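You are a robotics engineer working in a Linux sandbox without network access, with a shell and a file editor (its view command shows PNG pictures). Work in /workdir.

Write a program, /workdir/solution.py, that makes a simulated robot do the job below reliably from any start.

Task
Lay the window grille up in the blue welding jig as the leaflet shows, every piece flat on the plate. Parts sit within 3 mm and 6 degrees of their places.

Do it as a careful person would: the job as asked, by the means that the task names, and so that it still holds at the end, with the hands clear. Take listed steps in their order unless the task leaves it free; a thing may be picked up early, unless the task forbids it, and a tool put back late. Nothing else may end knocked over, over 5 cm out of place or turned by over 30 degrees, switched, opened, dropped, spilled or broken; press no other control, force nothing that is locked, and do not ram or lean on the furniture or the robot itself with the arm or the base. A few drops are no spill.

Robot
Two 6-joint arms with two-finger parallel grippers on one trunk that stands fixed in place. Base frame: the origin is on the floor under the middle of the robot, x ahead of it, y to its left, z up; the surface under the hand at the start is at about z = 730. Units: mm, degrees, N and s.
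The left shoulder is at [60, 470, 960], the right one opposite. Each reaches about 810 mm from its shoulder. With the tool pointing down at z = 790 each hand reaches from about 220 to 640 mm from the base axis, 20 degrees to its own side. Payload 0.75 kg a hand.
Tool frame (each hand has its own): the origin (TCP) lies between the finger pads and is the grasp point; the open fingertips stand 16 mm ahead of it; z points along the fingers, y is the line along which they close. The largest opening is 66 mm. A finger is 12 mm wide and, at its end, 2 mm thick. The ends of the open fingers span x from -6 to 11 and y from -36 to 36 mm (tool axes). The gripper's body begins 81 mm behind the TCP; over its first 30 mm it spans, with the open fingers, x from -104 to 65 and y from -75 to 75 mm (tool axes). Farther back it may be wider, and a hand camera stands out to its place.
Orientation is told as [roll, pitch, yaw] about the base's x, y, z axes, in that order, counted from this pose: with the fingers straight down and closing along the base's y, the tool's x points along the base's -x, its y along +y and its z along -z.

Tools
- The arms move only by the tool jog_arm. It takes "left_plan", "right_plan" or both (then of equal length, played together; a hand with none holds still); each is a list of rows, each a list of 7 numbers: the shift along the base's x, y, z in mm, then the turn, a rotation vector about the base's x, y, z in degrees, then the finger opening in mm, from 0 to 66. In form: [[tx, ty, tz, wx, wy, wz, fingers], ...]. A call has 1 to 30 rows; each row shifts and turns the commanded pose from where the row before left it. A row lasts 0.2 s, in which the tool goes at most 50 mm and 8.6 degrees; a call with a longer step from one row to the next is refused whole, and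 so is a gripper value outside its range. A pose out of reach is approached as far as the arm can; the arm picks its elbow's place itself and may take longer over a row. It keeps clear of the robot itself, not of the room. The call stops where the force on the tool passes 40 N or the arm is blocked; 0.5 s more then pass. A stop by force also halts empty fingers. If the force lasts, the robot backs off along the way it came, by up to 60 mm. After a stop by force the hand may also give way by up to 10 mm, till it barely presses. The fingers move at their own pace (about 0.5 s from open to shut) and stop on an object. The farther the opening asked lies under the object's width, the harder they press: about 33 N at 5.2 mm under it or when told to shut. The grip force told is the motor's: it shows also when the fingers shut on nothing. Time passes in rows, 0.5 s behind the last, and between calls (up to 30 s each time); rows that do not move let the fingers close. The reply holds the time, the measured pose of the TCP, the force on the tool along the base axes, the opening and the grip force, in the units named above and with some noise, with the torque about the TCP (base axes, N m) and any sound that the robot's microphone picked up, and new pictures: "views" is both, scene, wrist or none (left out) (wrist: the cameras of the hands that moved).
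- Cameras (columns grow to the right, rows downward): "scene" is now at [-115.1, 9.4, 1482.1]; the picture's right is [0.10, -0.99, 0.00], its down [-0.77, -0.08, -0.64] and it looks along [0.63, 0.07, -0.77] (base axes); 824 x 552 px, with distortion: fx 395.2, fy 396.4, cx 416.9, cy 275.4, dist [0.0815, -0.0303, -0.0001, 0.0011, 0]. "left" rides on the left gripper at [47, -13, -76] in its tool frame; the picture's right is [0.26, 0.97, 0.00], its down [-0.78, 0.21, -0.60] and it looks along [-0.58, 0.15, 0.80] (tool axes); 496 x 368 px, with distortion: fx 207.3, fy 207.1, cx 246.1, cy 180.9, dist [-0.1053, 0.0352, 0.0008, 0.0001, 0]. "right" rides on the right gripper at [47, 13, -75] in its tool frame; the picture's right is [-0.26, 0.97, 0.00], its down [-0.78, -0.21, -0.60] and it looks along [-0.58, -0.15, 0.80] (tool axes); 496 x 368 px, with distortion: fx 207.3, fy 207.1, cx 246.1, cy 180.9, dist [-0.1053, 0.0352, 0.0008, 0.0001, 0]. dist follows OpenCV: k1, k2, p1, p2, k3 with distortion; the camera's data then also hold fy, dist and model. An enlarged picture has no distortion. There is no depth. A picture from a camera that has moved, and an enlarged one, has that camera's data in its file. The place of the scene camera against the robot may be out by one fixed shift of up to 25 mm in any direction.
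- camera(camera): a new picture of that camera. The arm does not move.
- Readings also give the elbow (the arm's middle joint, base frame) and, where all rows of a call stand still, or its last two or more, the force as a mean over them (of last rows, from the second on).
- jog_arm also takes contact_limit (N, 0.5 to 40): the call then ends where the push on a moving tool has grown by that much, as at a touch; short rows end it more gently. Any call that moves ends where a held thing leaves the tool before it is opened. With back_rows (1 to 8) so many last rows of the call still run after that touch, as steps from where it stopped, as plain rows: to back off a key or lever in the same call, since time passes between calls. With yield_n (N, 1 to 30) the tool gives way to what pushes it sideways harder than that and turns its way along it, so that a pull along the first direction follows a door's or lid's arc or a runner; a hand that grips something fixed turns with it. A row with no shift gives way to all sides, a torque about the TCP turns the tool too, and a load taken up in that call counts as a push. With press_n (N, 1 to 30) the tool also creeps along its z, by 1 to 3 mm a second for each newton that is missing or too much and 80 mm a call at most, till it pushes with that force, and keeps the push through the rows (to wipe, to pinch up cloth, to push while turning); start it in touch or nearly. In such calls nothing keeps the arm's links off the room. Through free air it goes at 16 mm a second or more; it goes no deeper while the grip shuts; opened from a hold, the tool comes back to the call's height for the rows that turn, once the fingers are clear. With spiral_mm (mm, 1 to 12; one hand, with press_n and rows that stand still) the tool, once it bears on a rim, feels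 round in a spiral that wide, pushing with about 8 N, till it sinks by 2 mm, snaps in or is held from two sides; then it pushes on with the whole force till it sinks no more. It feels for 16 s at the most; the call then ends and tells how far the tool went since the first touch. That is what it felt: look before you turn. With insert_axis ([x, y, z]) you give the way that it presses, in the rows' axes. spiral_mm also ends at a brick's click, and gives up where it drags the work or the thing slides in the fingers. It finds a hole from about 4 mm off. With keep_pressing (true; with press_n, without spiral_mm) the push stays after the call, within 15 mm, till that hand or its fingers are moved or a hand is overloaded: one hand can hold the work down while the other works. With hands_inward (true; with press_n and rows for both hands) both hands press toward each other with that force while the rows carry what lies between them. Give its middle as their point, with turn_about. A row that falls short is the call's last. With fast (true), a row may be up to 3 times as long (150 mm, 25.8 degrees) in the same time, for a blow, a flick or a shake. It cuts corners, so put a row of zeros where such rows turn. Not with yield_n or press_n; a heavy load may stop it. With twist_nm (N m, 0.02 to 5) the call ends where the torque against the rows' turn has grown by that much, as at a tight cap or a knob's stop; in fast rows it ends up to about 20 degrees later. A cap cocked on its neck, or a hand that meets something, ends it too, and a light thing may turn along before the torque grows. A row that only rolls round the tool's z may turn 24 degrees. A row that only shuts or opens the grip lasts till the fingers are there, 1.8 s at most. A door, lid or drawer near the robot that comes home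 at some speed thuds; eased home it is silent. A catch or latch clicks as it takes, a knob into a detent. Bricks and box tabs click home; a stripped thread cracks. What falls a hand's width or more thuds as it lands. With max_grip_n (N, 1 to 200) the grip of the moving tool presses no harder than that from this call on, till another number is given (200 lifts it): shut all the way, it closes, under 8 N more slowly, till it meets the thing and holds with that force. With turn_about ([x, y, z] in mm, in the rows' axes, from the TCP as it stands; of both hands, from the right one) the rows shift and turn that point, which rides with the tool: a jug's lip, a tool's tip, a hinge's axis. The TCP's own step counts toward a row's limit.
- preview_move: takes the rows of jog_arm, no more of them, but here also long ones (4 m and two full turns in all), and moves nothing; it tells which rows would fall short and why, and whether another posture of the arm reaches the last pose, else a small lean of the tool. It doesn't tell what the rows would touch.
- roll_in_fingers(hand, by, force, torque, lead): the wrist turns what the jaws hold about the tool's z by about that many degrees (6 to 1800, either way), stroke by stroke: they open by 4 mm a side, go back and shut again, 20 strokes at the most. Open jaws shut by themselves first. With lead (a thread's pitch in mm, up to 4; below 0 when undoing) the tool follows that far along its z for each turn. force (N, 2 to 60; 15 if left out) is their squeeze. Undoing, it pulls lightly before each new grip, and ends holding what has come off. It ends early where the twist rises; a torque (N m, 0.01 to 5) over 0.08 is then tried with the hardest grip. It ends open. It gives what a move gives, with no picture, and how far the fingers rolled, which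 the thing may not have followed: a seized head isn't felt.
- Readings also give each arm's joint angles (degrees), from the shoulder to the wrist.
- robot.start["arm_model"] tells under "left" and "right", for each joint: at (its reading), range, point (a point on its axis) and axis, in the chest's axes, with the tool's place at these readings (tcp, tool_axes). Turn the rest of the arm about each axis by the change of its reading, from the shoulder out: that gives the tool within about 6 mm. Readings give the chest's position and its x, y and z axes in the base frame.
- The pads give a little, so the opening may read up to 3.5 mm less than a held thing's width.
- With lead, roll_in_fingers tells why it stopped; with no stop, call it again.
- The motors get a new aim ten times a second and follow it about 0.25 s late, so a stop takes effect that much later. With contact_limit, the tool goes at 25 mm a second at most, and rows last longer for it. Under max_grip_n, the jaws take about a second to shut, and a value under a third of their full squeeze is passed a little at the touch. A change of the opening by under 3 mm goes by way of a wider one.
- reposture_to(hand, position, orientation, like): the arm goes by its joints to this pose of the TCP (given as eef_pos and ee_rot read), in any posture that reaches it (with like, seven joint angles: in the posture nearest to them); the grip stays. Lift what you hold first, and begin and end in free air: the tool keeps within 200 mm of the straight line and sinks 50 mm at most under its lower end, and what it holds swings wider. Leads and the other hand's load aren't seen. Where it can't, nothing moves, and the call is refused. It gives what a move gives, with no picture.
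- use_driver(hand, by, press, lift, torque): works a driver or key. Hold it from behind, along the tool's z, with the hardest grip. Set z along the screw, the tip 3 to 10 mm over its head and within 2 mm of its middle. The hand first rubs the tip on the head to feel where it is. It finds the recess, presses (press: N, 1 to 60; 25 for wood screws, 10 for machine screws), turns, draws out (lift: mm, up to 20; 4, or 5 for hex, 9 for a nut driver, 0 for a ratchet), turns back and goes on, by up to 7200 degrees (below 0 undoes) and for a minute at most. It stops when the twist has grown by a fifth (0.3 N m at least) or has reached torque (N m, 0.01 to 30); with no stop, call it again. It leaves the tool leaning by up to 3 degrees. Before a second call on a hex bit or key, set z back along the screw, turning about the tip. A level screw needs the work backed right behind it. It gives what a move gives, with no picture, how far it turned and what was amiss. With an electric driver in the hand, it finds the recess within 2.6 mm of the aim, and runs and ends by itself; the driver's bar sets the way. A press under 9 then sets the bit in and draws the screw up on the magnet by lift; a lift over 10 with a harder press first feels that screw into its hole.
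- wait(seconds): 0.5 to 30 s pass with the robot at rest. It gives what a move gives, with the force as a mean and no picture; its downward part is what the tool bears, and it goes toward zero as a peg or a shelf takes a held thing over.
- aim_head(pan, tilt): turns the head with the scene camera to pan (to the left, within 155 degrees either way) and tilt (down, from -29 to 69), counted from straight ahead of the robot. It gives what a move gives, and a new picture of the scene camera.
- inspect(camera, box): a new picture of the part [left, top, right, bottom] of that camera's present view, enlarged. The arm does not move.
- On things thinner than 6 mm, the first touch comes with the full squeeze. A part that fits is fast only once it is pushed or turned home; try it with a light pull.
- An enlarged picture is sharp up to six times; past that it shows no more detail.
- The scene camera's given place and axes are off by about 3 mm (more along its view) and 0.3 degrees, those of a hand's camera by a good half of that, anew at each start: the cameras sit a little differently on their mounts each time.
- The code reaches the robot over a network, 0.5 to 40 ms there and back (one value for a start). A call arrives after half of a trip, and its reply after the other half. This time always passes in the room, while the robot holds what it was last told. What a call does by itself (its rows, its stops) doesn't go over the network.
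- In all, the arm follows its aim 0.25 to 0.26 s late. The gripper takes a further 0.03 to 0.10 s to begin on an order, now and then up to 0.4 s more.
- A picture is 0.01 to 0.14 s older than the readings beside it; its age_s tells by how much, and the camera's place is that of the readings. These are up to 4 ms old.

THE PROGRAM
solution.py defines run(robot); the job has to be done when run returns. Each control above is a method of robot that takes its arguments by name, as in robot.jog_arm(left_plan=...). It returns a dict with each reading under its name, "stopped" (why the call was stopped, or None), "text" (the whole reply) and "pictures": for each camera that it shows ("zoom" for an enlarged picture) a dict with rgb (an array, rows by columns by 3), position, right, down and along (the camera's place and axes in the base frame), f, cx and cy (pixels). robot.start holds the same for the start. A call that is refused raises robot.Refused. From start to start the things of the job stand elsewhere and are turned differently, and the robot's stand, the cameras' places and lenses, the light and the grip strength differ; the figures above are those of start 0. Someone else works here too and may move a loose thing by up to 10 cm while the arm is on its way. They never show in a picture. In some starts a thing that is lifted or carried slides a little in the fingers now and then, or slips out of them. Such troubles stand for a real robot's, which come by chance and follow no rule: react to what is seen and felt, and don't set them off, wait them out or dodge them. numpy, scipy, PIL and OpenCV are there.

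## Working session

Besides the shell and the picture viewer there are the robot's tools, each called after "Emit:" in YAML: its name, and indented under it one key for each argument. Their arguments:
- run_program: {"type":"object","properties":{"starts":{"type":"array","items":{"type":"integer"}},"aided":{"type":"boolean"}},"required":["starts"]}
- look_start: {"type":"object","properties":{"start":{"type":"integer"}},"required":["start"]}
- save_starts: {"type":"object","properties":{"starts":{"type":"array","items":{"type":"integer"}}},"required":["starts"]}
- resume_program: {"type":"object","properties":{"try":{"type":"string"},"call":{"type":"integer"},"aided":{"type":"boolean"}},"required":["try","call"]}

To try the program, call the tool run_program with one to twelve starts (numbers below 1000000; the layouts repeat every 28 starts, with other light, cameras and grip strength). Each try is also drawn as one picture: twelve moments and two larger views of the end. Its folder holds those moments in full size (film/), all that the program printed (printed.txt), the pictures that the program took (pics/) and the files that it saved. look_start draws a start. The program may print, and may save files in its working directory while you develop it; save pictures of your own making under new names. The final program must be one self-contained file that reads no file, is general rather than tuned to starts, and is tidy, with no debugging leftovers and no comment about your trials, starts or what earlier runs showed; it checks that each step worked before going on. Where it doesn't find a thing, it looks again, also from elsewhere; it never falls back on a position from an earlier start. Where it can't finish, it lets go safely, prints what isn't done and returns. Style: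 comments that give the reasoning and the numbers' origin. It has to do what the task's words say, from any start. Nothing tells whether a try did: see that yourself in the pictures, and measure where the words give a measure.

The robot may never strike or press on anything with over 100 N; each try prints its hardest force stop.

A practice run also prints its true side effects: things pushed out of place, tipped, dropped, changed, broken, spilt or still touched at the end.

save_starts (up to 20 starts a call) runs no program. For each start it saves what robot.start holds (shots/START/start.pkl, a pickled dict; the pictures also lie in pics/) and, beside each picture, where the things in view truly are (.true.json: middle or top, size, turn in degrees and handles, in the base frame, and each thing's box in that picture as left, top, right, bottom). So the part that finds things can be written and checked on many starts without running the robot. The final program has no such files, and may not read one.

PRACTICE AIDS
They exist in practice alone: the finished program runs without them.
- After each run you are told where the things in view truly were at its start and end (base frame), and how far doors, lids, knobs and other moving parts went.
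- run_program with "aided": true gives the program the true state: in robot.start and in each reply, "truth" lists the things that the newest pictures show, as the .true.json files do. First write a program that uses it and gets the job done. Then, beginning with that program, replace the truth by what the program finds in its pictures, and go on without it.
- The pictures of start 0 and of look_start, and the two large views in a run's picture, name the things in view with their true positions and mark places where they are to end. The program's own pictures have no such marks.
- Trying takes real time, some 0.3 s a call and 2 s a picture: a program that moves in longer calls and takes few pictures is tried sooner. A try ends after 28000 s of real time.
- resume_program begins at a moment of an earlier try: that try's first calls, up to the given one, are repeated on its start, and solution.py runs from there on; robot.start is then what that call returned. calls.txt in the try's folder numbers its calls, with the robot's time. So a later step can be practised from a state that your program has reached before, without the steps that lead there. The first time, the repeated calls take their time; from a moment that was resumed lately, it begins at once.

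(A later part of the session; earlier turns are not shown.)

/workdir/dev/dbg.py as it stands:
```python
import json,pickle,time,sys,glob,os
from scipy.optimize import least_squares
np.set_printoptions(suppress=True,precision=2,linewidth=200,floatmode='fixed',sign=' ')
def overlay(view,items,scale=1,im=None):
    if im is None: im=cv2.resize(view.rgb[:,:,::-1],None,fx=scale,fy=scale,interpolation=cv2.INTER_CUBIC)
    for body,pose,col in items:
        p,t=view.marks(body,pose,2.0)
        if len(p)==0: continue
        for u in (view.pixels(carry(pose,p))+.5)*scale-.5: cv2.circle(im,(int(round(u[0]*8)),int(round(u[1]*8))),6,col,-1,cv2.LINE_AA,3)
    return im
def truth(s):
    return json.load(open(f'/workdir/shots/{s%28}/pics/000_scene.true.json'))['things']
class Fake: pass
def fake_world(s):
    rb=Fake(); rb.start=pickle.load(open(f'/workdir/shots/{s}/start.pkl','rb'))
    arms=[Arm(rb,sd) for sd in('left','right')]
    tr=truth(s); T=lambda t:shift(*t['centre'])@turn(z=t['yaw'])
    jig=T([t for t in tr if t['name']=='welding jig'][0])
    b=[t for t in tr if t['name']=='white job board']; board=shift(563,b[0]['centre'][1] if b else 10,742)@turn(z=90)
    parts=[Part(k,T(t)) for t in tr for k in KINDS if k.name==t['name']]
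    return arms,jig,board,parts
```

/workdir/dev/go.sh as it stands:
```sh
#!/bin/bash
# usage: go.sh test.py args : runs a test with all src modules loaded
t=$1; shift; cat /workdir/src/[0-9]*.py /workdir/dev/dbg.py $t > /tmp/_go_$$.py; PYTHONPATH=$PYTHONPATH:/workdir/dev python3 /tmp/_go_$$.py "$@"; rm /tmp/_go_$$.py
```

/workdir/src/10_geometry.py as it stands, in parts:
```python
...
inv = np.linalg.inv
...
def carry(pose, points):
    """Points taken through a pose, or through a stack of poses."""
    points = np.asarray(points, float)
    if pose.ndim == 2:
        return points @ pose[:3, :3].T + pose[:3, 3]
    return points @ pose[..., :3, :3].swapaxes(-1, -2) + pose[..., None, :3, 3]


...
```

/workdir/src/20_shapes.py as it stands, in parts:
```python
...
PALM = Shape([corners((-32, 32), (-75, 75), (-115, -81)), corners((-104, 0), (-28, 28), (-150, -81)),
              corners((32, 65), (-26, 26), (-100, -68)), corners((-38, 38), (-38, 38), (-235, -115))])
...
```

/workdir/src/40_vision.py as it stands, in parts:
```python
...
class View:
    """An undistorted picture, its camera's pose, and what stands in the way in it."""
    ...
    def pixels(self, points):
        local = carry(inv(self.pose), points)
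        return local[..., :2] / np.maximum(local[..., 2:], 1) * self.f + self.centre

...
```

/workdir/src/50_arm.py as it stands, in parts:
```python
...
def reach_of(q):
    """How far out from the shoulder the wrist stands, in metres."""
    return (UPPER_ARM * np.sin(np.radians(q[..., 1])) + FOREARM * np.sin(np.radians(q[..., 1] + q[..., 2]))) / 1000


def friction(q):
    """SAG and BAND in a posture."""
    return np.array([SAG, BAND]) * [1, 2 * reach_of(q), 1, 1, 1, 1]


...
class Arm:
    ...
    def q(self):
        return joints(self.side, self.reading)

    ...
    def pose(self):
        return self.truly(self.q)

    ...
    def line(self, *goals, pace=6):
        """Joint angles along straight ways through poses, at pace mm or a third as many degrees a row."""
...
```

```bash
cd /workdir; grep -v "slide 1\|jig: hand\|tip in\|checkpoint" runs/017_start0/dev.txt | cut -c1-165 | head -150
```

```text
[203 0s] PICK left SHORT(415,324,768 y90 t0) roll 0 lean 5 w20 open 35 tip [ 0.0  0.0 -3.0] q [-23.3  40.6  99.4   4.9  41.5  59.6]
[206 359s]    travel miss [ 1.1  0.3 -0.3  0.1 -0.1  0.1]
[207 359s] TROUBLE the short mitred tube is not where it was
[207 359s]    fit last s [ 6] seen 858 d [ 0.3 -1.3 -0.0  0.0  0.0  0.1] sd [ 0.3  0.9  0.3  0.3  0.3  0.3] #0
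[210 366s]    travel miss [-0.3  0.3 -0.8  0.0  0.5  0.1]
[216 366s] survey jig [428.6  -0.1 769.9   0.1   0.1  89.8] 14 BAR(617,297,768 y90 t0) SHORT(559,331,768 y-91 t0) OVAL(407,-228,768 y-120 t1) BAR(660,350,768 y-89 t0
[216 366s] PICK left SHORT(501,290,768 y89 t0) roll 0 lean 5 w20 open 35 tip [ 0.0  0.0 -3.0] q [-22.8  53.3  73.6   3.0  54.8  63.1]
[217 378s]    travel miss [-1.2  1.0 -1.1  0.1  0.0  0.2]
[219 378s]    fit before grasp s [ 58] seen 598 d [ 0.8 -0.1 -2.0 -0.1  0.8 -0.1] sd [ 0.2  0.8  0.6  0.6  1.0  0.1] #1
[224 384s]    fingers 0 -> 19.4 grip 32.5
[226 386s]    fit grasp s [ 65] seen 590 d [ 0.0  0.1  2.8 -0.8 -2.2  0.1] sd [ 0.1  1.5  0.4  0.6  0.4  0.1] #2
[226 386s] LAY left SHORT [ 109.8    0.0] side [ 1.0  0.0] q [-45.0  50.9  70.6   4.0  55.5 130.1]
[227 392s]    travel miss [ 0.8  0.4  0.4  0.2  0.0 -0.1]
[229 392s]    fit grasp s [ 64  72] seen 818 d [ 2.7  0.1  0.5  0.7 -1.0  0.1] sd [ 0.4  0.1  0.4  0.3  0.3  0.1] #3
[229 392s]    in hand: off [ 2.2 -2.9 36.2 -1.0 -0.5  0.2] top 38.9
[236 400s]    slide 3 miss [-1.1 -0.1 -7.6  0.3  0.1 -0.3] F [-11.6  12.9   9.6] w 19.4
[238 400s]    fit grasp s [ 67  70] seen 728 d [ 0.4  0.1  0.3  0.3 -0.6 -0.1] sd [ 0.5  0.1  0.4  0.3  0.4  0.1] #4
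[238 400s]    in hand: off [-2.3 -2.4  7.5 -0.9  0.2  0.1] top 10.0
[238 400s] LEAD False
[240 404s]    travel miss [-0.0  0.1  0.5  0.1 -0.3 -0.0]
[242 404s]    fit grasp s [ 65  72] seen 825 d [-0.0 -0.1 -0.2 -0.1  0.2  0.1] sd [ 0.4  0.1  0.4  0.3  0.3  0.1] #5
[242 404s]    in hand: off [ 2.3 -1.0 35.5  0.5  0.3  0.2] top 37.4
[249 412s]    slide 3 miss [-0.6 -2.2 -0.8 -0.2  0.0  0.1] F [-5.6  6.0  1.9] w 19.4
[251 412s]    fit grasp s [ 76  67] seen 655 d [-1.4  0.1  0.3  0.1 -0.4 -0.2] sd [ 0.6  0.1  0.4  0.4  0.4  0.1] #6
[251 412s]    in hand: off [-0.6  0.0  0.5 -0.6 -0.2 -0.3] top 2.5
[251 412s] LEAD True
[252 414s]    fingers 33.4 -> 33.3 grip 0.1
[255 416s]    fit laid s [ 63  68] seen 828 d [ 0.3 -0.7  0.1 -0.1  0.1 -0.1] sd [ 0.3  0.1  0.2  0.2  0.1  0.1] #7
[255 416s]    fit laid s [ 65  70] seen 822 d [ 1.6 -0.8 -4.4 -1.0 -1.1 -0.2] sd [ 0.3  0.1  0.6  0.7  0.4  0.1] #8
[255 416s] RESULT SHORT ok [ 0.7  0.1  0.2] [-0.7 -0.3  0.1]
[255 416s] PICK left SHORT(559,331,768 y-91 t0) roll 0 lean 5 w20 open 35 tip [ 0.0  0.0 -3.0] q [-11.2  58.3  63.3  -8.5  57.4 -98.5]
[259 434s]    travel miss [ 0.3  0.3 -0.7  0.2  0.2 -0.1]
[261 434s]    fit before grasp s [ 60] seen 772 d [-3.4 -0.6  1.1 -0.6  2.0  0.0] sd [ 0.1  0.8  0.6  0.5  0.4  0.1] #9
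[269 441s]    fingers 0 -> 19.6 grip 32.9
[271 443s]    fit grasp s [ 63] seen 578 d [ 0.5  0.2  2.7  0.2  1.4 -0.1] sd [ 0.1  7.5  0.5  0.6  0.4  0.1] #10
[272 449s]    travel miss [ 2.4  0.0  1.3  0.1 -0.0  0.2]
[275 453s]    fingers 33.5 -> 33.3 grip 0.1
[276 455s] PUT SHORT(262,4,756 y-90 t0)
[276 455s] PICK right SHORT(262,4,756 y-90 t0) roll 0 lean 5 w20 open 35 tip [ 0.0  0.0 -3.0] q [  63.7   58.4   65.6    5.9   55.0  152.8]
[279 467s]    travel miss [-0.9 -0.8 -0.9 -0.1  0.6 -0.2]
[281 478s]    travel miss [-0.4  0.5  0.0  0.2  0.1 -0.2]
[283 478s]    fit before grasp s [ 73] seen 762 d [ 0.4  0.3  0.8  0.4 -0.6  0.2] sd [ 0.1  0.8  0.6  0.5  0.3  0.1] #11
[291 486s]    fingers 0 -> 19.4 grip 32.4
[293 488s]    fit grasp s [ 73] seen 622 d [-0.2 -0.1 -0.4  1.8  1.9 -0.7] sd [ 0.1  1.4  0.4  0.5  0.4  0.1] #12
[293 488s] LAY right SHORT [-109.8    0.0] side [-1.0  0.0] q [  44.3   55.7   60.4   -0.8   66.7 -133.9]
[296 505s]    travel miss [-0.5  0.9  0.2  0.2  0.1  0.3]
[298 505s]    fit grasp s [ 68  67] seen 838 d [ 0.4 -0.3  1.0 -0.1  1.6  0.5] sd [ 0.4  0.1  0.4  0.3  0.4  0.1] #13
[298 505s]    in hand: off [-6.4 -1.4 36.9  1.4  0.4  0.3] top 40.4
[303 512s]    slide 3 miss [ 0.0 -0.8 -0.8 -0.3  0.2 -0.1] F [-7.2 -8.9  1.5] w 19.4
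[305 512s]    fit grasp s [ 72  65] seen 682 d [-0.3 -0.0  0.6 -0.2 -0.3  0.0] sd [ 0.5  0.1  0.4  0.4  0.4  0.1] #14
[305 512s]    in hand: off [ 0.3  1.2  1.7 -0.6  0.0  0.2] top 3.7
[305 512s] LEAD True
[306 514s]    fingers 33.4 -> 33.3 grip 0.0
[309 516s]    fit laid s [ 54  61] seen 855 d [-0.3  0.2 -0.1  0.1 -0.1  0.1] sd [ 0.3  0.1  0.2  0.2  0.2  0.1] #15
[309 516s]    fit laid s [ 57  51] seen 742 d [ 0.0  0.4 -5.3  1.7 -1.0  0.2] sd [ 3.0  0.3  0.7  2.1  0.7  0.1] #16
[309 516s] RESULT SHORT ok [ 0.4  0.1  0.1] [ 0.2  0.3 -0.1]
[309 516s] PICK left BAR(617,297,768 y90 t0) roll 0 lean 10 w20 open 35 tip [ 0.0  0.0 -3.0] q [-11.5  71.0  38.0 -13.0  68.7 -99.7]
[312 527s]    travel miss [ 0.5  0.5 -2.8 -0.0  0.5  0.2]
[314 536s]    travel miss [ 0.3  0.9  0.9  0.1  0.0 -0.2]
[316 536s]    fit before grasp s [ 60] seen 738 d [-2.1 -1.3  0.4 -0.4  0.9  0.1] sd [ 0.1  0.7  0.6  0.6  0.4  0.1] #17
[322 542s]    fingers 0 -> 19.4 grip 33.0
[324 544s]    fit grasp s [ 67] seen 555 d [-0.3  0.0  3.0  0.1 -2.1  0.3] sd [ 0.1  1.5  0.4  0.6  0.4  0.1] #18
[324 544s] LAY left BAR [ 36.6   0.0] side [ 0.0  1.0] q [-52.3  57.0  61.3  10.5  51.3 119.2]
[327 558s]    travel miss [-0.1 -0.7  1.1 -0.1  0.1  0.1]
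[329 558s]    fit grasp s [ 73   0] seen 570 d [ 0.9  0.3  1.1 -1.1  0.8 -0.4] sd [ 1.9  0.1  0.4  0.4  0.6  0.1] #19
[329 558s]    in hand: off [-2.3 -4.3 42.7 -3.9  1.0 -0.5] top 49.1
[337 568s]    slide 3 miss [-3.0 -1.6 -4.8 -0.1  0.3 -0.3] F [-8.6 11.5  5.8] w 19.4
[339 568s]    fit grasp s [ 69   0] seen 545 d [ 1.7  0.6  2.3 -2.7  0.8 -0.4] sd [ 9.4  0.1  0.4  0.4  0.7  0.1] #20
[339 568s]    in hand: off [-0.6 -5.6  7.0  0.6  2.7 -0.0] top 9.2
[339 568s] LEAD False
[341 573s]    travel miss [ 1.4 -1.0  2.2 -0.2 -0.1  0.0]
[343 573s]    fit grasp s [ 73   0] seen 558 d [-0.4 -0.3 -1.2  0.6  0.5 -0.0] sd [ 1.9  0.1  0.4  0.4  0.6  0.1] #21
[343 573s]    in hand: off [-3.0 -1.7 39.0 -3.8 -1.1 -0.1] top 45.3
[351 583s]    slide 3 miss [-4.3 -1.5 -6.3  0.4  0.2  0.0] F [-8.7 11.2  7.7] w 19.4
[353 583s]    fit grasp s [ 64   0] seen 548 d [ 1.2  0.3  1.3 -0.5 -0.3 -0.4] sd [ 9.2  0.1  0.5  0.4  0.7  0.1] #22
[353 583s]    in hand: off [-0.9 -6.5  7.5 -0.6  1.2 -0.3] top 9.5
[353 583s] LEAD False
[355 588s]    travel miss [ 1.5  0.5  1.2  0.0 -0.3  0.1]
[357 588s]    fit grasp s [ 76   0] seen 565 d [-0.6 -0.4 -1.8 -0.0  1.7 -0.2] sd [ 1.9  0.1  0.4  0.4  0.6  0.1] #23
[357 588s]    in hand: off [-4.2 -1.0 39.1 -2.4 -0.1 -0.3] top 43.3
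[365 598s]    slide 3 miss [-2.7 -2.3 -1.7 -0.4 -0.0 -0.3] F [-8.0 10.1  2.9] w 19.2
[367 598s]    fit grasp s [ 64   0] seen 568 d [-0.8 -0.1 -0.9 -0.2 -1.6  0.4] sd [ 1.9  0.1  0.4  0.4  0.7  0.1] #24
[367 598s]    in hand: off [-0.8 -3.7  1.0 -1.7  0.2  0.8] top 4.4
[367 598s] LEAD True
[368 600s]    fingers 33.2 -> 33.4 grip 0.1
[371 602s]    fit laid s [ 61  62] seen 705 d [-0.7 -0.4 -0.0  0.0 -0.1  0.0] sd [ 0.2  0.1  0.2  0.2  0.2  0.1] #25
[371 602s]    fit laid s [ 55  64] seen 802 d [ 0.6  0.5 -3.3  6.0 -2.8  0.4] sd [ 0.4  0.1  0.6  0.5  0.5  0.1] #26
[371 602s] RESULT BAR ok [ 0.9  0.0  0.1] [-0.4  0.7 -0.1]
[371 602s] PICK left BAR(660,350,768 y-89 t0) roll -10 lean 5 w20 open 31 tip [ 0.0  2.1 -4.9] q [ -8.1  72.2  36.1  -6.5  60.7 -98.7]
[375 619s]    travel miss [-0.2  0.7  0.1 -0.1  0.0 -0.0]
[377 619s]    fit before grasp s [ 66] seen 572 d [-3.7 -0.2 -2.0  0.5  0.1  0.0] sd [ 0.1  0.8  0.6  0.6  1.0  0.1] #27
[385 626s]    fingers 0 -> 20.7 grip 31.9
[387 628s]    fit grasp s [ 66] seen 590 d [ 0.4  0.2  0.1 -0.9 -8.3  0.1] sd [ 0.1  5.0  0.5  0.6  0.5  0.1] #28
[388 632s]    travel miss [ 1.2 -0.2  0.3  0.0 -0.2 -0.2]
[391 636s]    fingers 33.2 -> 33.3 grip 0.1
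[392 637s] PUT BAR(613,372,768 y-75 t0)
[392 637s] PICK left BAR(613,372,768 y-75 t0) roll 0 lean 20 w20 open 35 tip [ 0.0  0.0 -3.0] q [ -0.6  64.1  54.4 -25.6  57.4 -94.8]
[393 640s]    travel miss [-0.4  0.3  1.2  0.1  0.0  0.1]
[395 640s]    fit before grasp s [ 72] seen 822 d [-4.0 -0.3 -1.3 -0.4  0.5  0.1] sd [ 0.1  0.4  0.3  0.5  0.3  0.1] #29
[401 647s]    fingers 0 -> 19.0 grip 33.4
[403 649s]    fit grasp s [ 65] seen 572 d [-0.0  0.1  0.3 -1.5  1.0  0.5] sd [ 1.7  7.2  0.6  0.7  0.4  0.1] #30
[403 649s] LAY left BAR [-36.6   0.0] side [ 0.0  1.0] q [-59.9  69.6  37.5  20.4  63.0 110.6]
[405 662s]    travel miss [ 3.4 -3.1  8.6 -0.9 -0.6 -0.1]
[407 662s]    fit grasp s [ 68   0] seen 572 d [ 0.7 -0.3  0.8  0.1  2.7 -0.6] sd [ 1.7  0.1  0.4  0.4  0.7  0.1] #31
[407 662s]    in hand: off [-0.6  0.6 34.6 -1.2 -1.0 -0.2] top 37.5
[415 672s]    slide 3 miss [-3.7 -1.0 -4.9  0.1  0.4 -0.0] F [-10.1  16.7   4.8] w 19.4
[417 672s]    fit grasp s [ 74   0] seen 558 d [ 1.4  0.6  1.8 -0.1  0.6 -0.2] sd [ 1.7  0.1  0.4  0.3  0.7  0.1] #32
[417 672s]    in hand: off [-1.5 -7.7  7.8  0.3  0.4 -0.2] top 9.2
[417 672s] LEAD False
[419 677s]    travel miss [ 1.0 -0.7  2.5  0.2 -0.5  0.0]
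[421 677s]    fit grasp s [ 70   0] seen 588 d [-1.1 -0.6 -1.9 -0.1  1.7 -0.4] sd [ 1.7  0.1  0.4  0.4  0.7  0.1] #33
[421 677s]    in hand: off [-2.9 -0.5 38.1 -2.4  0.5 -0.3] top 42.4
[426 685s]    slide 3 miss [-3.1 -1.7 -4.1 -0.4  0.2 -0.5] F [-9.4 16.2  5.6] w 19.4
[428 685s]    fit grasp s [ 72   0] seen 552 d [ 1.1  0.4  1.4  0.0  0.8 -0.1] sd [ 1.7  0.1  0.4  0.4  0.7  0.1] #34
[428 685s]    in hand: off [-0.5 -4.8  5.5  0.7 -0.3  0.5] top 7.5
[428 685s] LEAD False
[430 690s]    travel miss [ 2.5 -2.0  4.9 -0.7 -0.6  0.1]
[432 690s]    fit grasp s [ 69   0] seen 580 d [-0.8 -0.3 -1.3  0.1  0.7  0.0] sd [ 1.6  0.1  0.5  0.4  0.7  0.1] #35
[432 690s]    in hand: off [-1.1  0.6 36.4 -3.3 -0.4  0.0] top 42.0
[440 700s]    slide 3 miss [-2.1 -1.1 -4.9  0.0  0.1 -0.1] F [-10.2  19.3   6.9] w 19.4
[442 700s]    fit grasp s [ 74   0] seen 562 d [ 0.8  0.3  1.0  0.0  0.5  0.1] sd [ 1.6  0.1  0.4  0.3  0.7  0.1] #36
[442 700s]    in hand: off [-1.4 -3.9  6.5  0.5  0.0  0.1] top 8.2
[442 700s] LEAD False
[442 700s] TROUBLE the square-cut tube does not go into its place
[442 700s]    fit last s [ 74   0] seen 562 d [ 0.8  0.3  1.0  0.0  0.5  0.1] sd [ 1.6  0.1  0.4  0.3  0.7  0.1] #37
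[444 706s]    travel miss [ 0.8 -2.9  3.3  0.0 -0.6 -0.3]
[447 710s]    fingers 33.4 -> 33.4 grip 0.0
[448 712s] PUT BAR(542,249,768 y45 t0)
[451 720s]    travel miss [-0.1  0.8 -2.1  0.2  0.6  0.2]
[457 720s] survey jig [428.4  -0.2 769.9   0.0   0.0  89.8] 14 OVAL(407,-228,768 y-120 t1) BAR(542,241,768 y45 t0) OVAL(510,-191,768 y-3 t1) HOOP(656,-383,768 y63 t1
[457 720s] PICK left BAR(542,241,768 y45 t0) roll 0 lean 20 w20 open 35 tip [ 0.0  0.0 -3.0] q [-31.8  58.8  65.1  21.8  53.6  87.9]
[459 730s]    travel miss [ 0.3  0.6  0.2  0.2 -0.2  0.2]
[461 730s]    fit before grasp s [ 58] seen 625 d [-0.2 -0.4 -2.0  0.4 -0.4  0.0] sd [ 0.5  0.5  0.7  0.8  0.8  0.1] #38
[467 736s]    fingers 0 -> 19.6 grip 32.6
[469 738s]    fit grasp s [ 67] seen 588 d [ 0.0  0.1  2.7 -2.1 -0.5  1.3] sd [ 1.0  1.1  0.5  0.6  0.6  0.1] #39
[469 738s] LAY left BAR [-36.6   0.0] side [ 0.0  1.0] q [-60.5  68.7  40.1  23.3  60.7 108.7]
[470 742s]    travel miss [ 3.9  0.2  2.9 -0.2 -0.4  0.3]
[472 742s]    fit grasp s [ 68   0] seen 592 d [-0.0 -0.2 -0.2 -0.1  0.9 -0.3] sd [ 1.7  0.1  0.5  0.4  0.7  0.1] #40
[472 742s]    in hand: off [-2.8  1.2 39.9 -3.4  0.2 -0.6] top 45.5
[480 752s]    slide 3 miss [ 0.9  0.2 -6.1 -0.3  0.1 -0.2] F [-14.0  19.7   8.6] w 19.1
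[482 752s]    fit grasp s [ 71   0] seen 552 d [ 1.5  0.5  2.2  0.1  0.1 -0.6] sd [ 1.7  0.1  0.4  0.4  0.7  0.1] #41
[482 752s]    in hand: off [-2.9 -2.2  8.4 -0.2 -0.2 -0.5] top 9.6
[482 752s] LEAD False
[484 756s]    travel miss [ 2.3 -1.1  4.1 -0.1 -0.6  0.1]
[486 756s]    fit grasp s [ 67   0] seen 578 d [-1.0 -0.5 -1.8  0.2  1.2 -0.3] sd [ 1.7  0.1  0.5  0.4  0.7  0.1] #42
[486 756s]    in hand: off [-2.0  0.2 36.9 -2.9 -0.0 -0.4] top 41.9
[494 766s]    slide 3 miss [ 0.2 -0.5 -6.5 -0.3 -0.2 -0.3] F [-14.0  20.8   8.6] w 19.1
[496 766s]    fit grasp s [ 74   0] seen 548 d [ 1.2  0.4  1.5 -0.2  0.2 -0.3] sd [ 1.7  0.1  0.4  0.4  0.7  0.1] #43
[496 766s]    in hand: off [-2.7 -2.4  8.2  0.4 -0.1 -0.0] top 9.7
[496 766s] LEAD False
```

View /workdir/runs/017_start0/film.png

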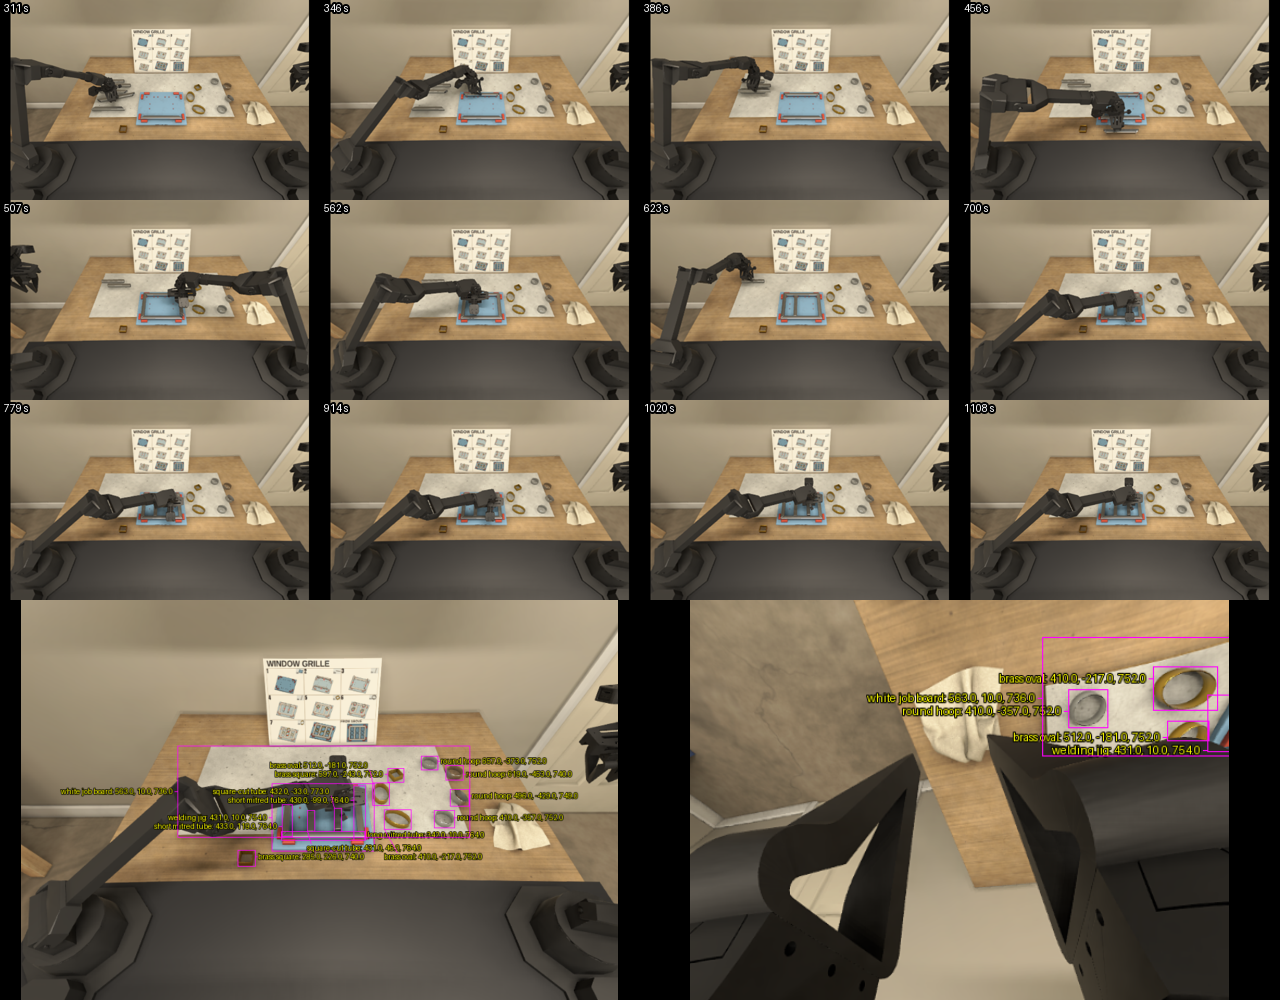

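```bash
cd /workdir; tail -22 runs/017_start0/dev.txt | cut -c1-175; python3 -c "
import cv2,numpy as np,glob
f=sorted(glob.glob('runs/017_start0/f*.jpg'))[-3:-1]; print(f)
ims=[cv2.imread(x) for x in f]
cv2.imwrite('/tmp/a.jpg',np.vstack([cv2.resize(i,(1600,int(i.shape[0]*1600/i.shape[1]))) for i in ims]))"
```

```text
[754 1095s]    fit grasp s [ 57  69] seen 538 d [-0.1 -0.1  0.5  1.0  0.5  0.1] sd [ 0.4  0.1  0.3  0.5  0.2  0.1] #79
[754 1095s]    tip in part [ 1.4 -0.1 -3.8] roll -0.2 lean -22.4
[754 1095s]    in hand: off [-1.1 -0.1  6.2  0.4 -0.3  0.0] top 7.8
[754 1095s] LEAD False
[756 1100s]    travel miss [ 2.5 -2.7  5.1 -0.4 -0.6 -0.1]
[758 1100s]    jig: hand s0.59 seen 1395 arm-world [-1.0  2.2 -0.9 -0.2  0.1 -0.1] jig [428.6  -0.8  89.8]
[758 1100s]    fit grasp s [ 74  61] seen 578 d [-0.1  0.0 -0.5 -0.7 -0.2 -0.3] sd [ 0.3  0.1  0.2  0.5  0.2  0.1] #80
[758 1100s]    tip in part [ 1.5 -0.1 -3.4] roll 0.5 lean -22.2
[758 1100s]    in hand: off [ 0.4 -1.6 38.0 -4.2  0.0 -0.0] top 44.8
[759 1101s]    slide 1 miss [-0.4  1.8 -2.4  0.2 -0.0 -0.0] F [-7.2 12.7  0.3] w 19.0
[760 1102s]    slide 1 miss [-0.4  0.7 -0.0  0.0  0.2  0.2] F [ 2.1 -2.3  1.5] w 19.0
[761 1103s]    slide 1 miss [ 0.2  0.0  0.1 -0.1  0.1  0.2] F [ 1.2 -1.8  1.5] w 19.0
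[762 1104s]    slide 1 miss [ 0.1 -0.5  0.8 -0.2 -0.2  0.2] F [-1.3  1.3  1.6] w 19.0
[763 1104s]    slide 1 miss [ 0.8 -2.0  1.8 -0.3 -0.4 -0.5] F [-4.1  7.0  1.3] w 19.0
[764 1108s]    slide 3 miss [-0.3  5.8 -8.1  1.0  0.7  0.0] F [-11.4  15.5   4.9] w 19.0
[766 1108s]    jig: hand s0.66 seen 558 arm-world [-0.9  2.5 -1.0  0.1 -0.2  0.0] jig [428.7  -0.8  89.8]
[766 1108s]    fit grasp s [ 64  71] seen 542 d [-0.3  0.0  0.2 -0.1  0.3  0.1] sd [ 0.4  0.1  0.3  0.5  0.2  0.1] #81
[766 1108s]    tip in part [ 1.8 -0.1 -3.5] roll 0.6 lean -22.5
[766 1108s]    in hand: off [-5.8 -0.1  8.1 -0.1  1.4 -0.1] top 9.4
[766 1108s] LEAD False
[766 1108s] TROUBLE the square-cut tube does not go into its place
[766 1108s]    fit last s [ 64  71] seen 542 d [-0.3  0.0  0.2 -0.1  0.3  0.1] sd [ 0.4  0.1  0.3  0.5  0.2  0.1] #82
['runs/017_start0/f080.jpg', 'runs/017_start0/f081.jpg']
```

View /tmp/a.jpg

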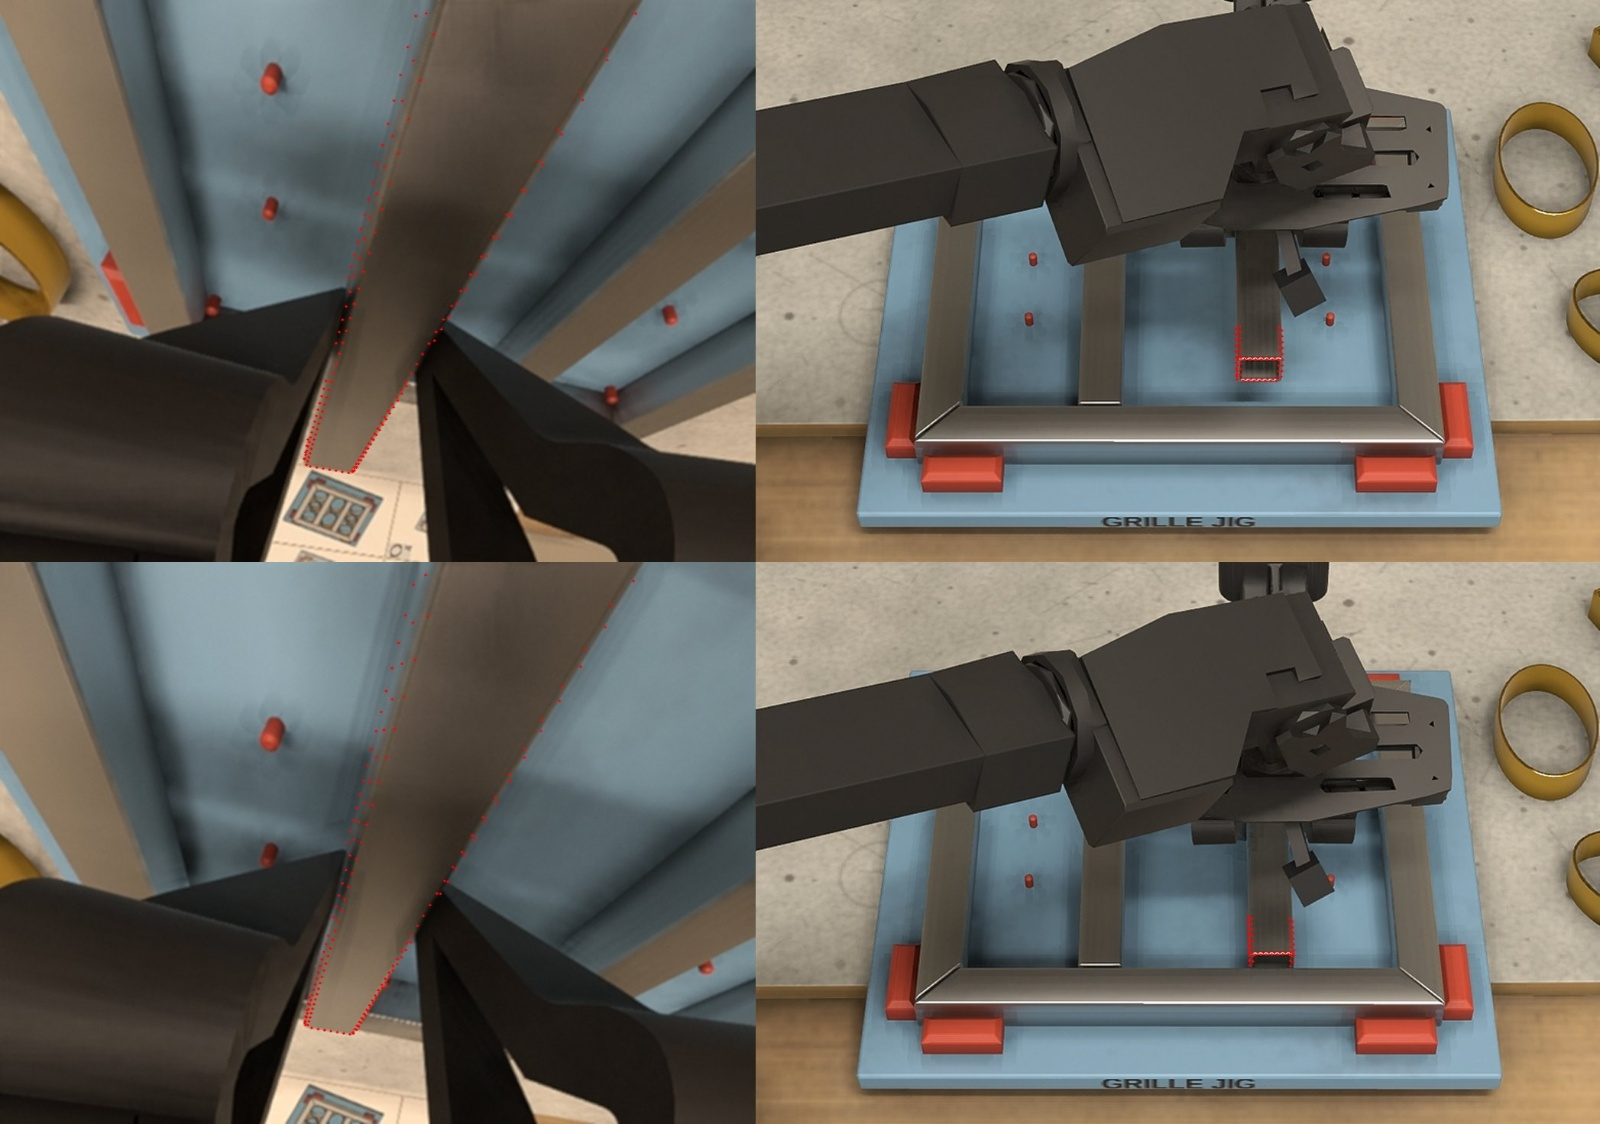

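```bash
cd /workdir; cat > dev/u3.py <<'EOF'
rows=[l.split() for f in sys.argv[1:] for l in open(f)]
kind=np.array([r[1] for r in rows]); side=np.array([r[2] for r in rows]); A=np.array([[float(v) for v in r[3:]] for r in rows])
load=A[:,0]; q=A[:,1:7]; lag=A[:,7:13]; slack=A[:,13:19]; F=A[:,19:22]
fr=np.array([friction(x) for x in q]); sag=fr[:,0]; band=fr[:,1]
ex=lag-sag-slack
ok=(F[:,2]<4)
sl=(kind=='slide')&ok; sl[0]=False
prev=np.roll(ex,1,0); dq=q-np.roll(q,1,0); sl&=np.roll(ok,1)&(side==np.roll(side,1))
print('n',sl.sum())
for j in range(6):
    e=ex[sl,j]; p=prev[sl,j]; s=slack[sl,j]/band[sl,j]; d=dq[sl,j]
    print('joint',j,'extra mean %.2f sd %.2f | err sd %.2f | corr prev %.2f'%(e.mean(),e.std(),(e-p).std(),np.corrcoef(e,p)[0,1]))
    X=np.c_[np.ones(len(e)),s,p,load[sl],reach_of(q[sl])-.5]; c=np.linalg.lstsq(X,e,rcond=None)[0]; print('    fit 1,slack,prev,load,reach',c,'res %.2f'%(e-X@c).std())
    for lo,hi in ((0,.05),(.05,.2),(.2,.6),(.6,9)):
        for sg in (1,-1):
            m=(abs(d)>=lo)&(abs(d)<hi)&(s*sg>.9)
            if m.sum()>3: print('      |dq| %.2f-%.2f dir %+d n %3d lag-sag %.2f sd %.2f'%(lo,hi,sg,m.sum(),(lag-sag)[sl,j][m].mean(),(lag-sag)[sl,j][m].std()),end='')
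        print()
EOF
dev/go.sh dev/u3.py runs/017_start0/lag.txt; sed -n 1,60p dev/x4.py
```

```text
n 214
joint 0 extra mean 0.00 sd 0.07 | err sd 0.09 | corr prev 0.35
    fit 1,slack,prev,load,reach [ 0.01  0.02  0.21 -0.01  0.02] res 0.07
      |dq| 0.00-0.05 dir +1 n  31 lag-sag 0.33 sd 0.06      |dq| 0.00-0.05 dir -1 n  47 lag-sag -0.31 sd 0.07
      |dq| 0.05-0.20 dir +1 n  29 lag-sag 0.31 sd 0.04      |dq| 0.05-0.20 dir -1 n  38 lag-sag -0.31 sd 0.07
      |dq| 0.20-0.60 dir +1 n  17 lag-sag 0.32 sd 0.08      |dq| 0.20-0.60 dir -1 n  22 lag-sag -0.27 sd 0.07
      |dq| 0.60-9.00 dir +1 n   5 lag-sag 0.20 sd 0.11
joint 1 extra mean -0.12 sd 0.19 | err sd 0.17 | corr prev 0.58
    fit 1,slack,prev,load,reach [ 0.15 -0.15  0.50 -0.11 -0.12] res 0.14
      |dq| 0.00-0.05 dir +1 n  26 lag-sag 0.78 sd 0.14
      |dq| 0.05-0.20 dir +1 n  50 lag-sag 0.81 sd 0.19
      |dq| 0.20-0.60 dir +1 n  65 lag-sag 0.89 sd 0.19
      |dq| 0.60-9.00 dir +1 n  69 lag-sag 0.88 sd 0.17      |dq| 0.60-9.00 dir -1 n   4 lag-sag -1.01 sd 0.17
joint 2 extra mean -0.13 sd 0.31 | err sd 0.32 | corr prev 0.47
    fit 1,slack,prev,load,reach [ 0.00 -0.01  0.40  0.03 -2.12] res 0.26
      |dq| 0.00-0.05 dir +1 n  11 lag-sag 0.31 sd 0.23      |dq| 0.00-0.05 dir -1 n   9 lag-sag -0.80 sd 0.30
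      |dq| 0.05-0.20 dir +1 n  20 lag-sag 0.31 sd 0.27      |dq| 0.05-0.20 dir -1 n  10 lag-sag -0.69 sd 0.27
      |dq| 0.20-0.60 dir +1 n  44 lag-sag 0.38 sd 0.29      |dq| 0.20-0.60 dir -1 n  31 lag-sag -0.53 sd 0.21
      |dq| 0.60-9.00 dir +1 n  38 lag-sag 0.19 sd 0.36      |dq| 0.60-9.00 dir -1 n  39 lag-sag -0.57 sd 0.32
joint 3 extra mean 0.23 sd 0.19 | err sd 0.19 | corr prev 0.49
    fit 1,slack,prev,load,reach [ 0.03 -0.00  0.37  0.11  0.89] res 0.16
      |dq| 0.00-0.05 dir +1 n  20 lag-sag 0.42 sd 0.13      |dq| 0.00-0.05 dir -1 n  11 lag-sag 0.01 sd 0.14
      |dq| 0.05-0.20 dir +1 n  30 lag-sag 0.45 sd 0.17      |dq| 0.05-0.20 dir -1 n  23 lag-sag -0.08 sd 0.17
      |dq| 0.20-0.60 dir +1 n  52 lag-sag 0.36 sd 0.19      |dq| 0.20-0.60 dir -1 n  33 lag-sag 0.11 sd 0.20
      |dq| 0.60-9.00 dir +1 n  29 lag-sag 0.46 sd 0.17      |dq| 0.60-9.00 dir -1 n   8 lag-sag -0.04 sd 0.23
joint 4 extra mean 0.03 sd 0.26 | err sd 0.32 | corr prev 0.25
    fit 1,slack,prev,load,reach [ 0.03 -0.02  0.23 -0.09  1.04] res 0.25
      |dq| 0.00-0.05 dir -1 n   5 lag-sag -0.21 sd 0.30
      |dq| 0.05-0.20 dir +1 n   8 lag-sag 0.13 sd 0.20      |dq| 0.05-0.20 dir -1 n  24 lag-sag -0.22 sd 0.28
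      |dq| 0.20-0.60 dir +1 n  12 lag-sag 0.15 sd 0.18      |dq| 0.20-0.60 dir -1 n  47 lag-sag -0.18 sd 0.26
      |dq| 0.60-9.00 dir +1 n  21 lag-sag 0.22 sd 0.21      |dq| 0.60-9.00 dir -1 n  95 lag-sag -0.06 sd 0.26
joint 5 extra mean -0.08 sd 0.22 | err sd 0.23 | corr prev 0.45
    fit 1,slack,prev,load,reach [-0.03  0.08  0.33 -0.04  0.53] res 0.18
      |dq| 0.00-0.05 dir +1 n   9 lag-sag 0.23 sd 0.14      |dq| 0.00-0.05 dir -1 n  24 lag-sag -0.33 sd 0.17
      |dq| 0.05-0.20 dir +1 n  19 lag-sag 0.22 sd 0.15      |dq| 0.05-0.20 dir -1 n  35 lag-sag -0.35 sd 0.21
      |dq| 0.20-0.60 dir +1 n  25 lag-sag 0.26 sd 0.18      |dq| 0.20-0.60 dir -1 n  45 lag-sag -0.33 sd 0.21
      |dq| 0.60-9.00 dir +1 n  15 lag-sag 0.31 sd 0.22      |dq| 0.60-9.00 dir -1 n  41 lag-sag -0.37 sd 0.21
import pickle
LOG=[]
BAND=np.array([.3,.8,.4,.15,.15,.2])
class Arm:
    def __init__(s,robot,side):
        s.robot=robot; s.side=side; s.read(robot.start); s.opening=66.
        s.cmd=shift(*s.pose[:3,3])@DOWN
        s.sag=np.array([0,-.45,-.25,0,-1.,0])
    def read(s,r):
        s.pose=np.eye(4); s.pose[:3,:3]=Rotation.from_euler('xyz',r[s.side+'_ee_rot'],degrees=True).as_matrix()@DOWN[:3,:3]
        s.pose[:3,3]=r[s.side+'_eef_pos']; s.q=joints(s.side,s.pose); s.r=r
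    def send(s,poses,hold=0,tag=None):
        rows=[]
        for T in poses:
            g=gap(s.cmd,T); n=int(max(1,np.ceil(max(norm(g[:3])/45,norm(g[3:])/8))))
            g=np.r_[np.round(g[:3]/n,1),np.round(g[3:]/n,2)]
            for i in range(n): rows.append([*g,s.opening]); s.cmd=nudged(s.cmd,g)
        rows+=[[0]*6+[s.opening]]*hold
        q0=s.q
        for i in range(0,len(rows),30):
            r=s.robot.jog_arm(**{s.side+'_plan':rows[i:i+30]},views='none')
        s.read(r); lag=joints(s.side,s.cmd)-s.q
        moved=s.q-q0
        s.sag+=np.where(abs(moved)>.15,.5,0)*(lag-np.sign(moved)*BAND-s.sag)
        s.sag=np.clip(s.sag,lag-BAND*1.3,lag+BAND*1.3)
        LOG.append((tag,joints(s.side,s.cmd),s.q,s.pose,r['time'],s.sag.copy()))
    def travel(s,*Ts):
        q=[s.q]+[joints(s.side,T) for T in Ts]; P=[]
        for a,b in zip(q,q[1:]):
            n=int(np.ceil(abs(b-a).max()/4)); P+=list(np.linspace(a,b,n+1)[1:]+s.sag+np.clip((b-a)/2,-BAND,BAND))
        s.send(list(forward(s.side,np.array(P))),hold=1)
    def servo(s,G,mode,n=5):
        out=[]
        for i in range(n+1):
            e=gap(s.pose,G); out.append(e)
            if i==n: break
            if norm(e[:2])<.5 and abs(e[2])<1 and norm(e[3:])<1: out+=[e]*(n-i); break
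            J=jacobian(s.side,s.q); aim=joints(s.side,s.cmd)
            if mode==0: s.send([nudged(s.cmd,np.r_[e[:3]*[1,1,abs(e[2])>.7],0,0,0])],tag=mode)
            elif mode==1:
                Ji=inv(J)[:,:3]
                def res(t):
                    off=aim+Ji@t-s.sag-s.q
                    dq=off-np.clip(off,-BAND*.8,BAND*.8)-(off0-np.clip(off0,-BAND*.8,BAND*.8))*0
                    return np.r_[(J[:3]@dq-e[:3])*[1,1,.5],.02*t]
                off0=aim-s.sag-s.q
                t=min((least_squares(res,t0) for t0 in(e[:3],e[:3]+np.sign(e[:3])*[4,4,0],e[:3]+np.sign(e[:3])*[4,4,12])),key=lambda r:r.cost).x
                s.send([nudged(s.cmd,np.r_[t,0,0,0])],tag=mode)
            else:
                dq=np.linalg.solve(J,e); dq[3:]*=abs(dq[3:])>.7
                W=np.array([1,1,.5]); best=None
                for use in itertools.product((0,1),repeat=4):
                    idx=[j for j,u in zip((0,1,2,4),use) if u and not(j==4 and dq[4])]
                    d=dq.copy(); d[:3]=0; r=(e[:3]-J[:3]@d)*W
                    if idx:
                        A=J[:3,idx]*W[:,None]; d[idx]+=np.linalg.solve(A.T@A+.5*np.eye(len(idx)),A.T@r); r=(e[:3]-J[:3]@d)*W
                    c=r@r+.15*len(idx)+.5*d@d
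                    if best is None or c<best[0]: best=(c,d)
                d=best[1]; k=.75 if mode==2 else .4
                s.send([forward(s.side,s.q+s.sag+np.where(d,d+np.sign(d)*BAND*(.8 if mode==2 else 1),(aim-s.q-s.sag)*k))],tag=mode)
```

```bash
cd /workdir; cat > dev/u4.py <<'EOF'
rb=Fake(); rb.start=pickle.load(open('/workdir/shots/0/start.pkl','rb'))
arm=Arm(rb,'left'); armr=Arm(rb,'right')
ims=[]
def draw(v,body,im,col):
    for shape,place in body:
        for a,b,_,_ in shape.edges:
            u=v.pixels(carry(place,np.array([a,b])))
            cv2.line(im,tuple(int(x) for x in u[0]),tuple(int(x) for x in u[1]),col,1,cv2.LINE_AA)
for n in (3,13,19,31,80,25):
    d=pickle.load(open('runs/017_start0/f%03d.pkl'%n,'rb'))
    hv,sv=[View(v,v['pose']) for v in d[:-3]]
    tool=hv.pose@inv((armr if n==13 else arm).mount)
    im=np.clip(sv.rgb[:,:,::-1].astype(float)**.75*4.2,0,255).astype(np.uint8).copy()
    draw(sv,[(PALM,tool)],im,(0,255,0))
    ims.append(im)
cv2.imwrite('/tmp/a.jpg',np.vstack([np.hstack(ims[i:i+2]) for i in (0,2,4)]))
EOF
dev/go.sh dev/u4.py
```

```text
(no output)
```

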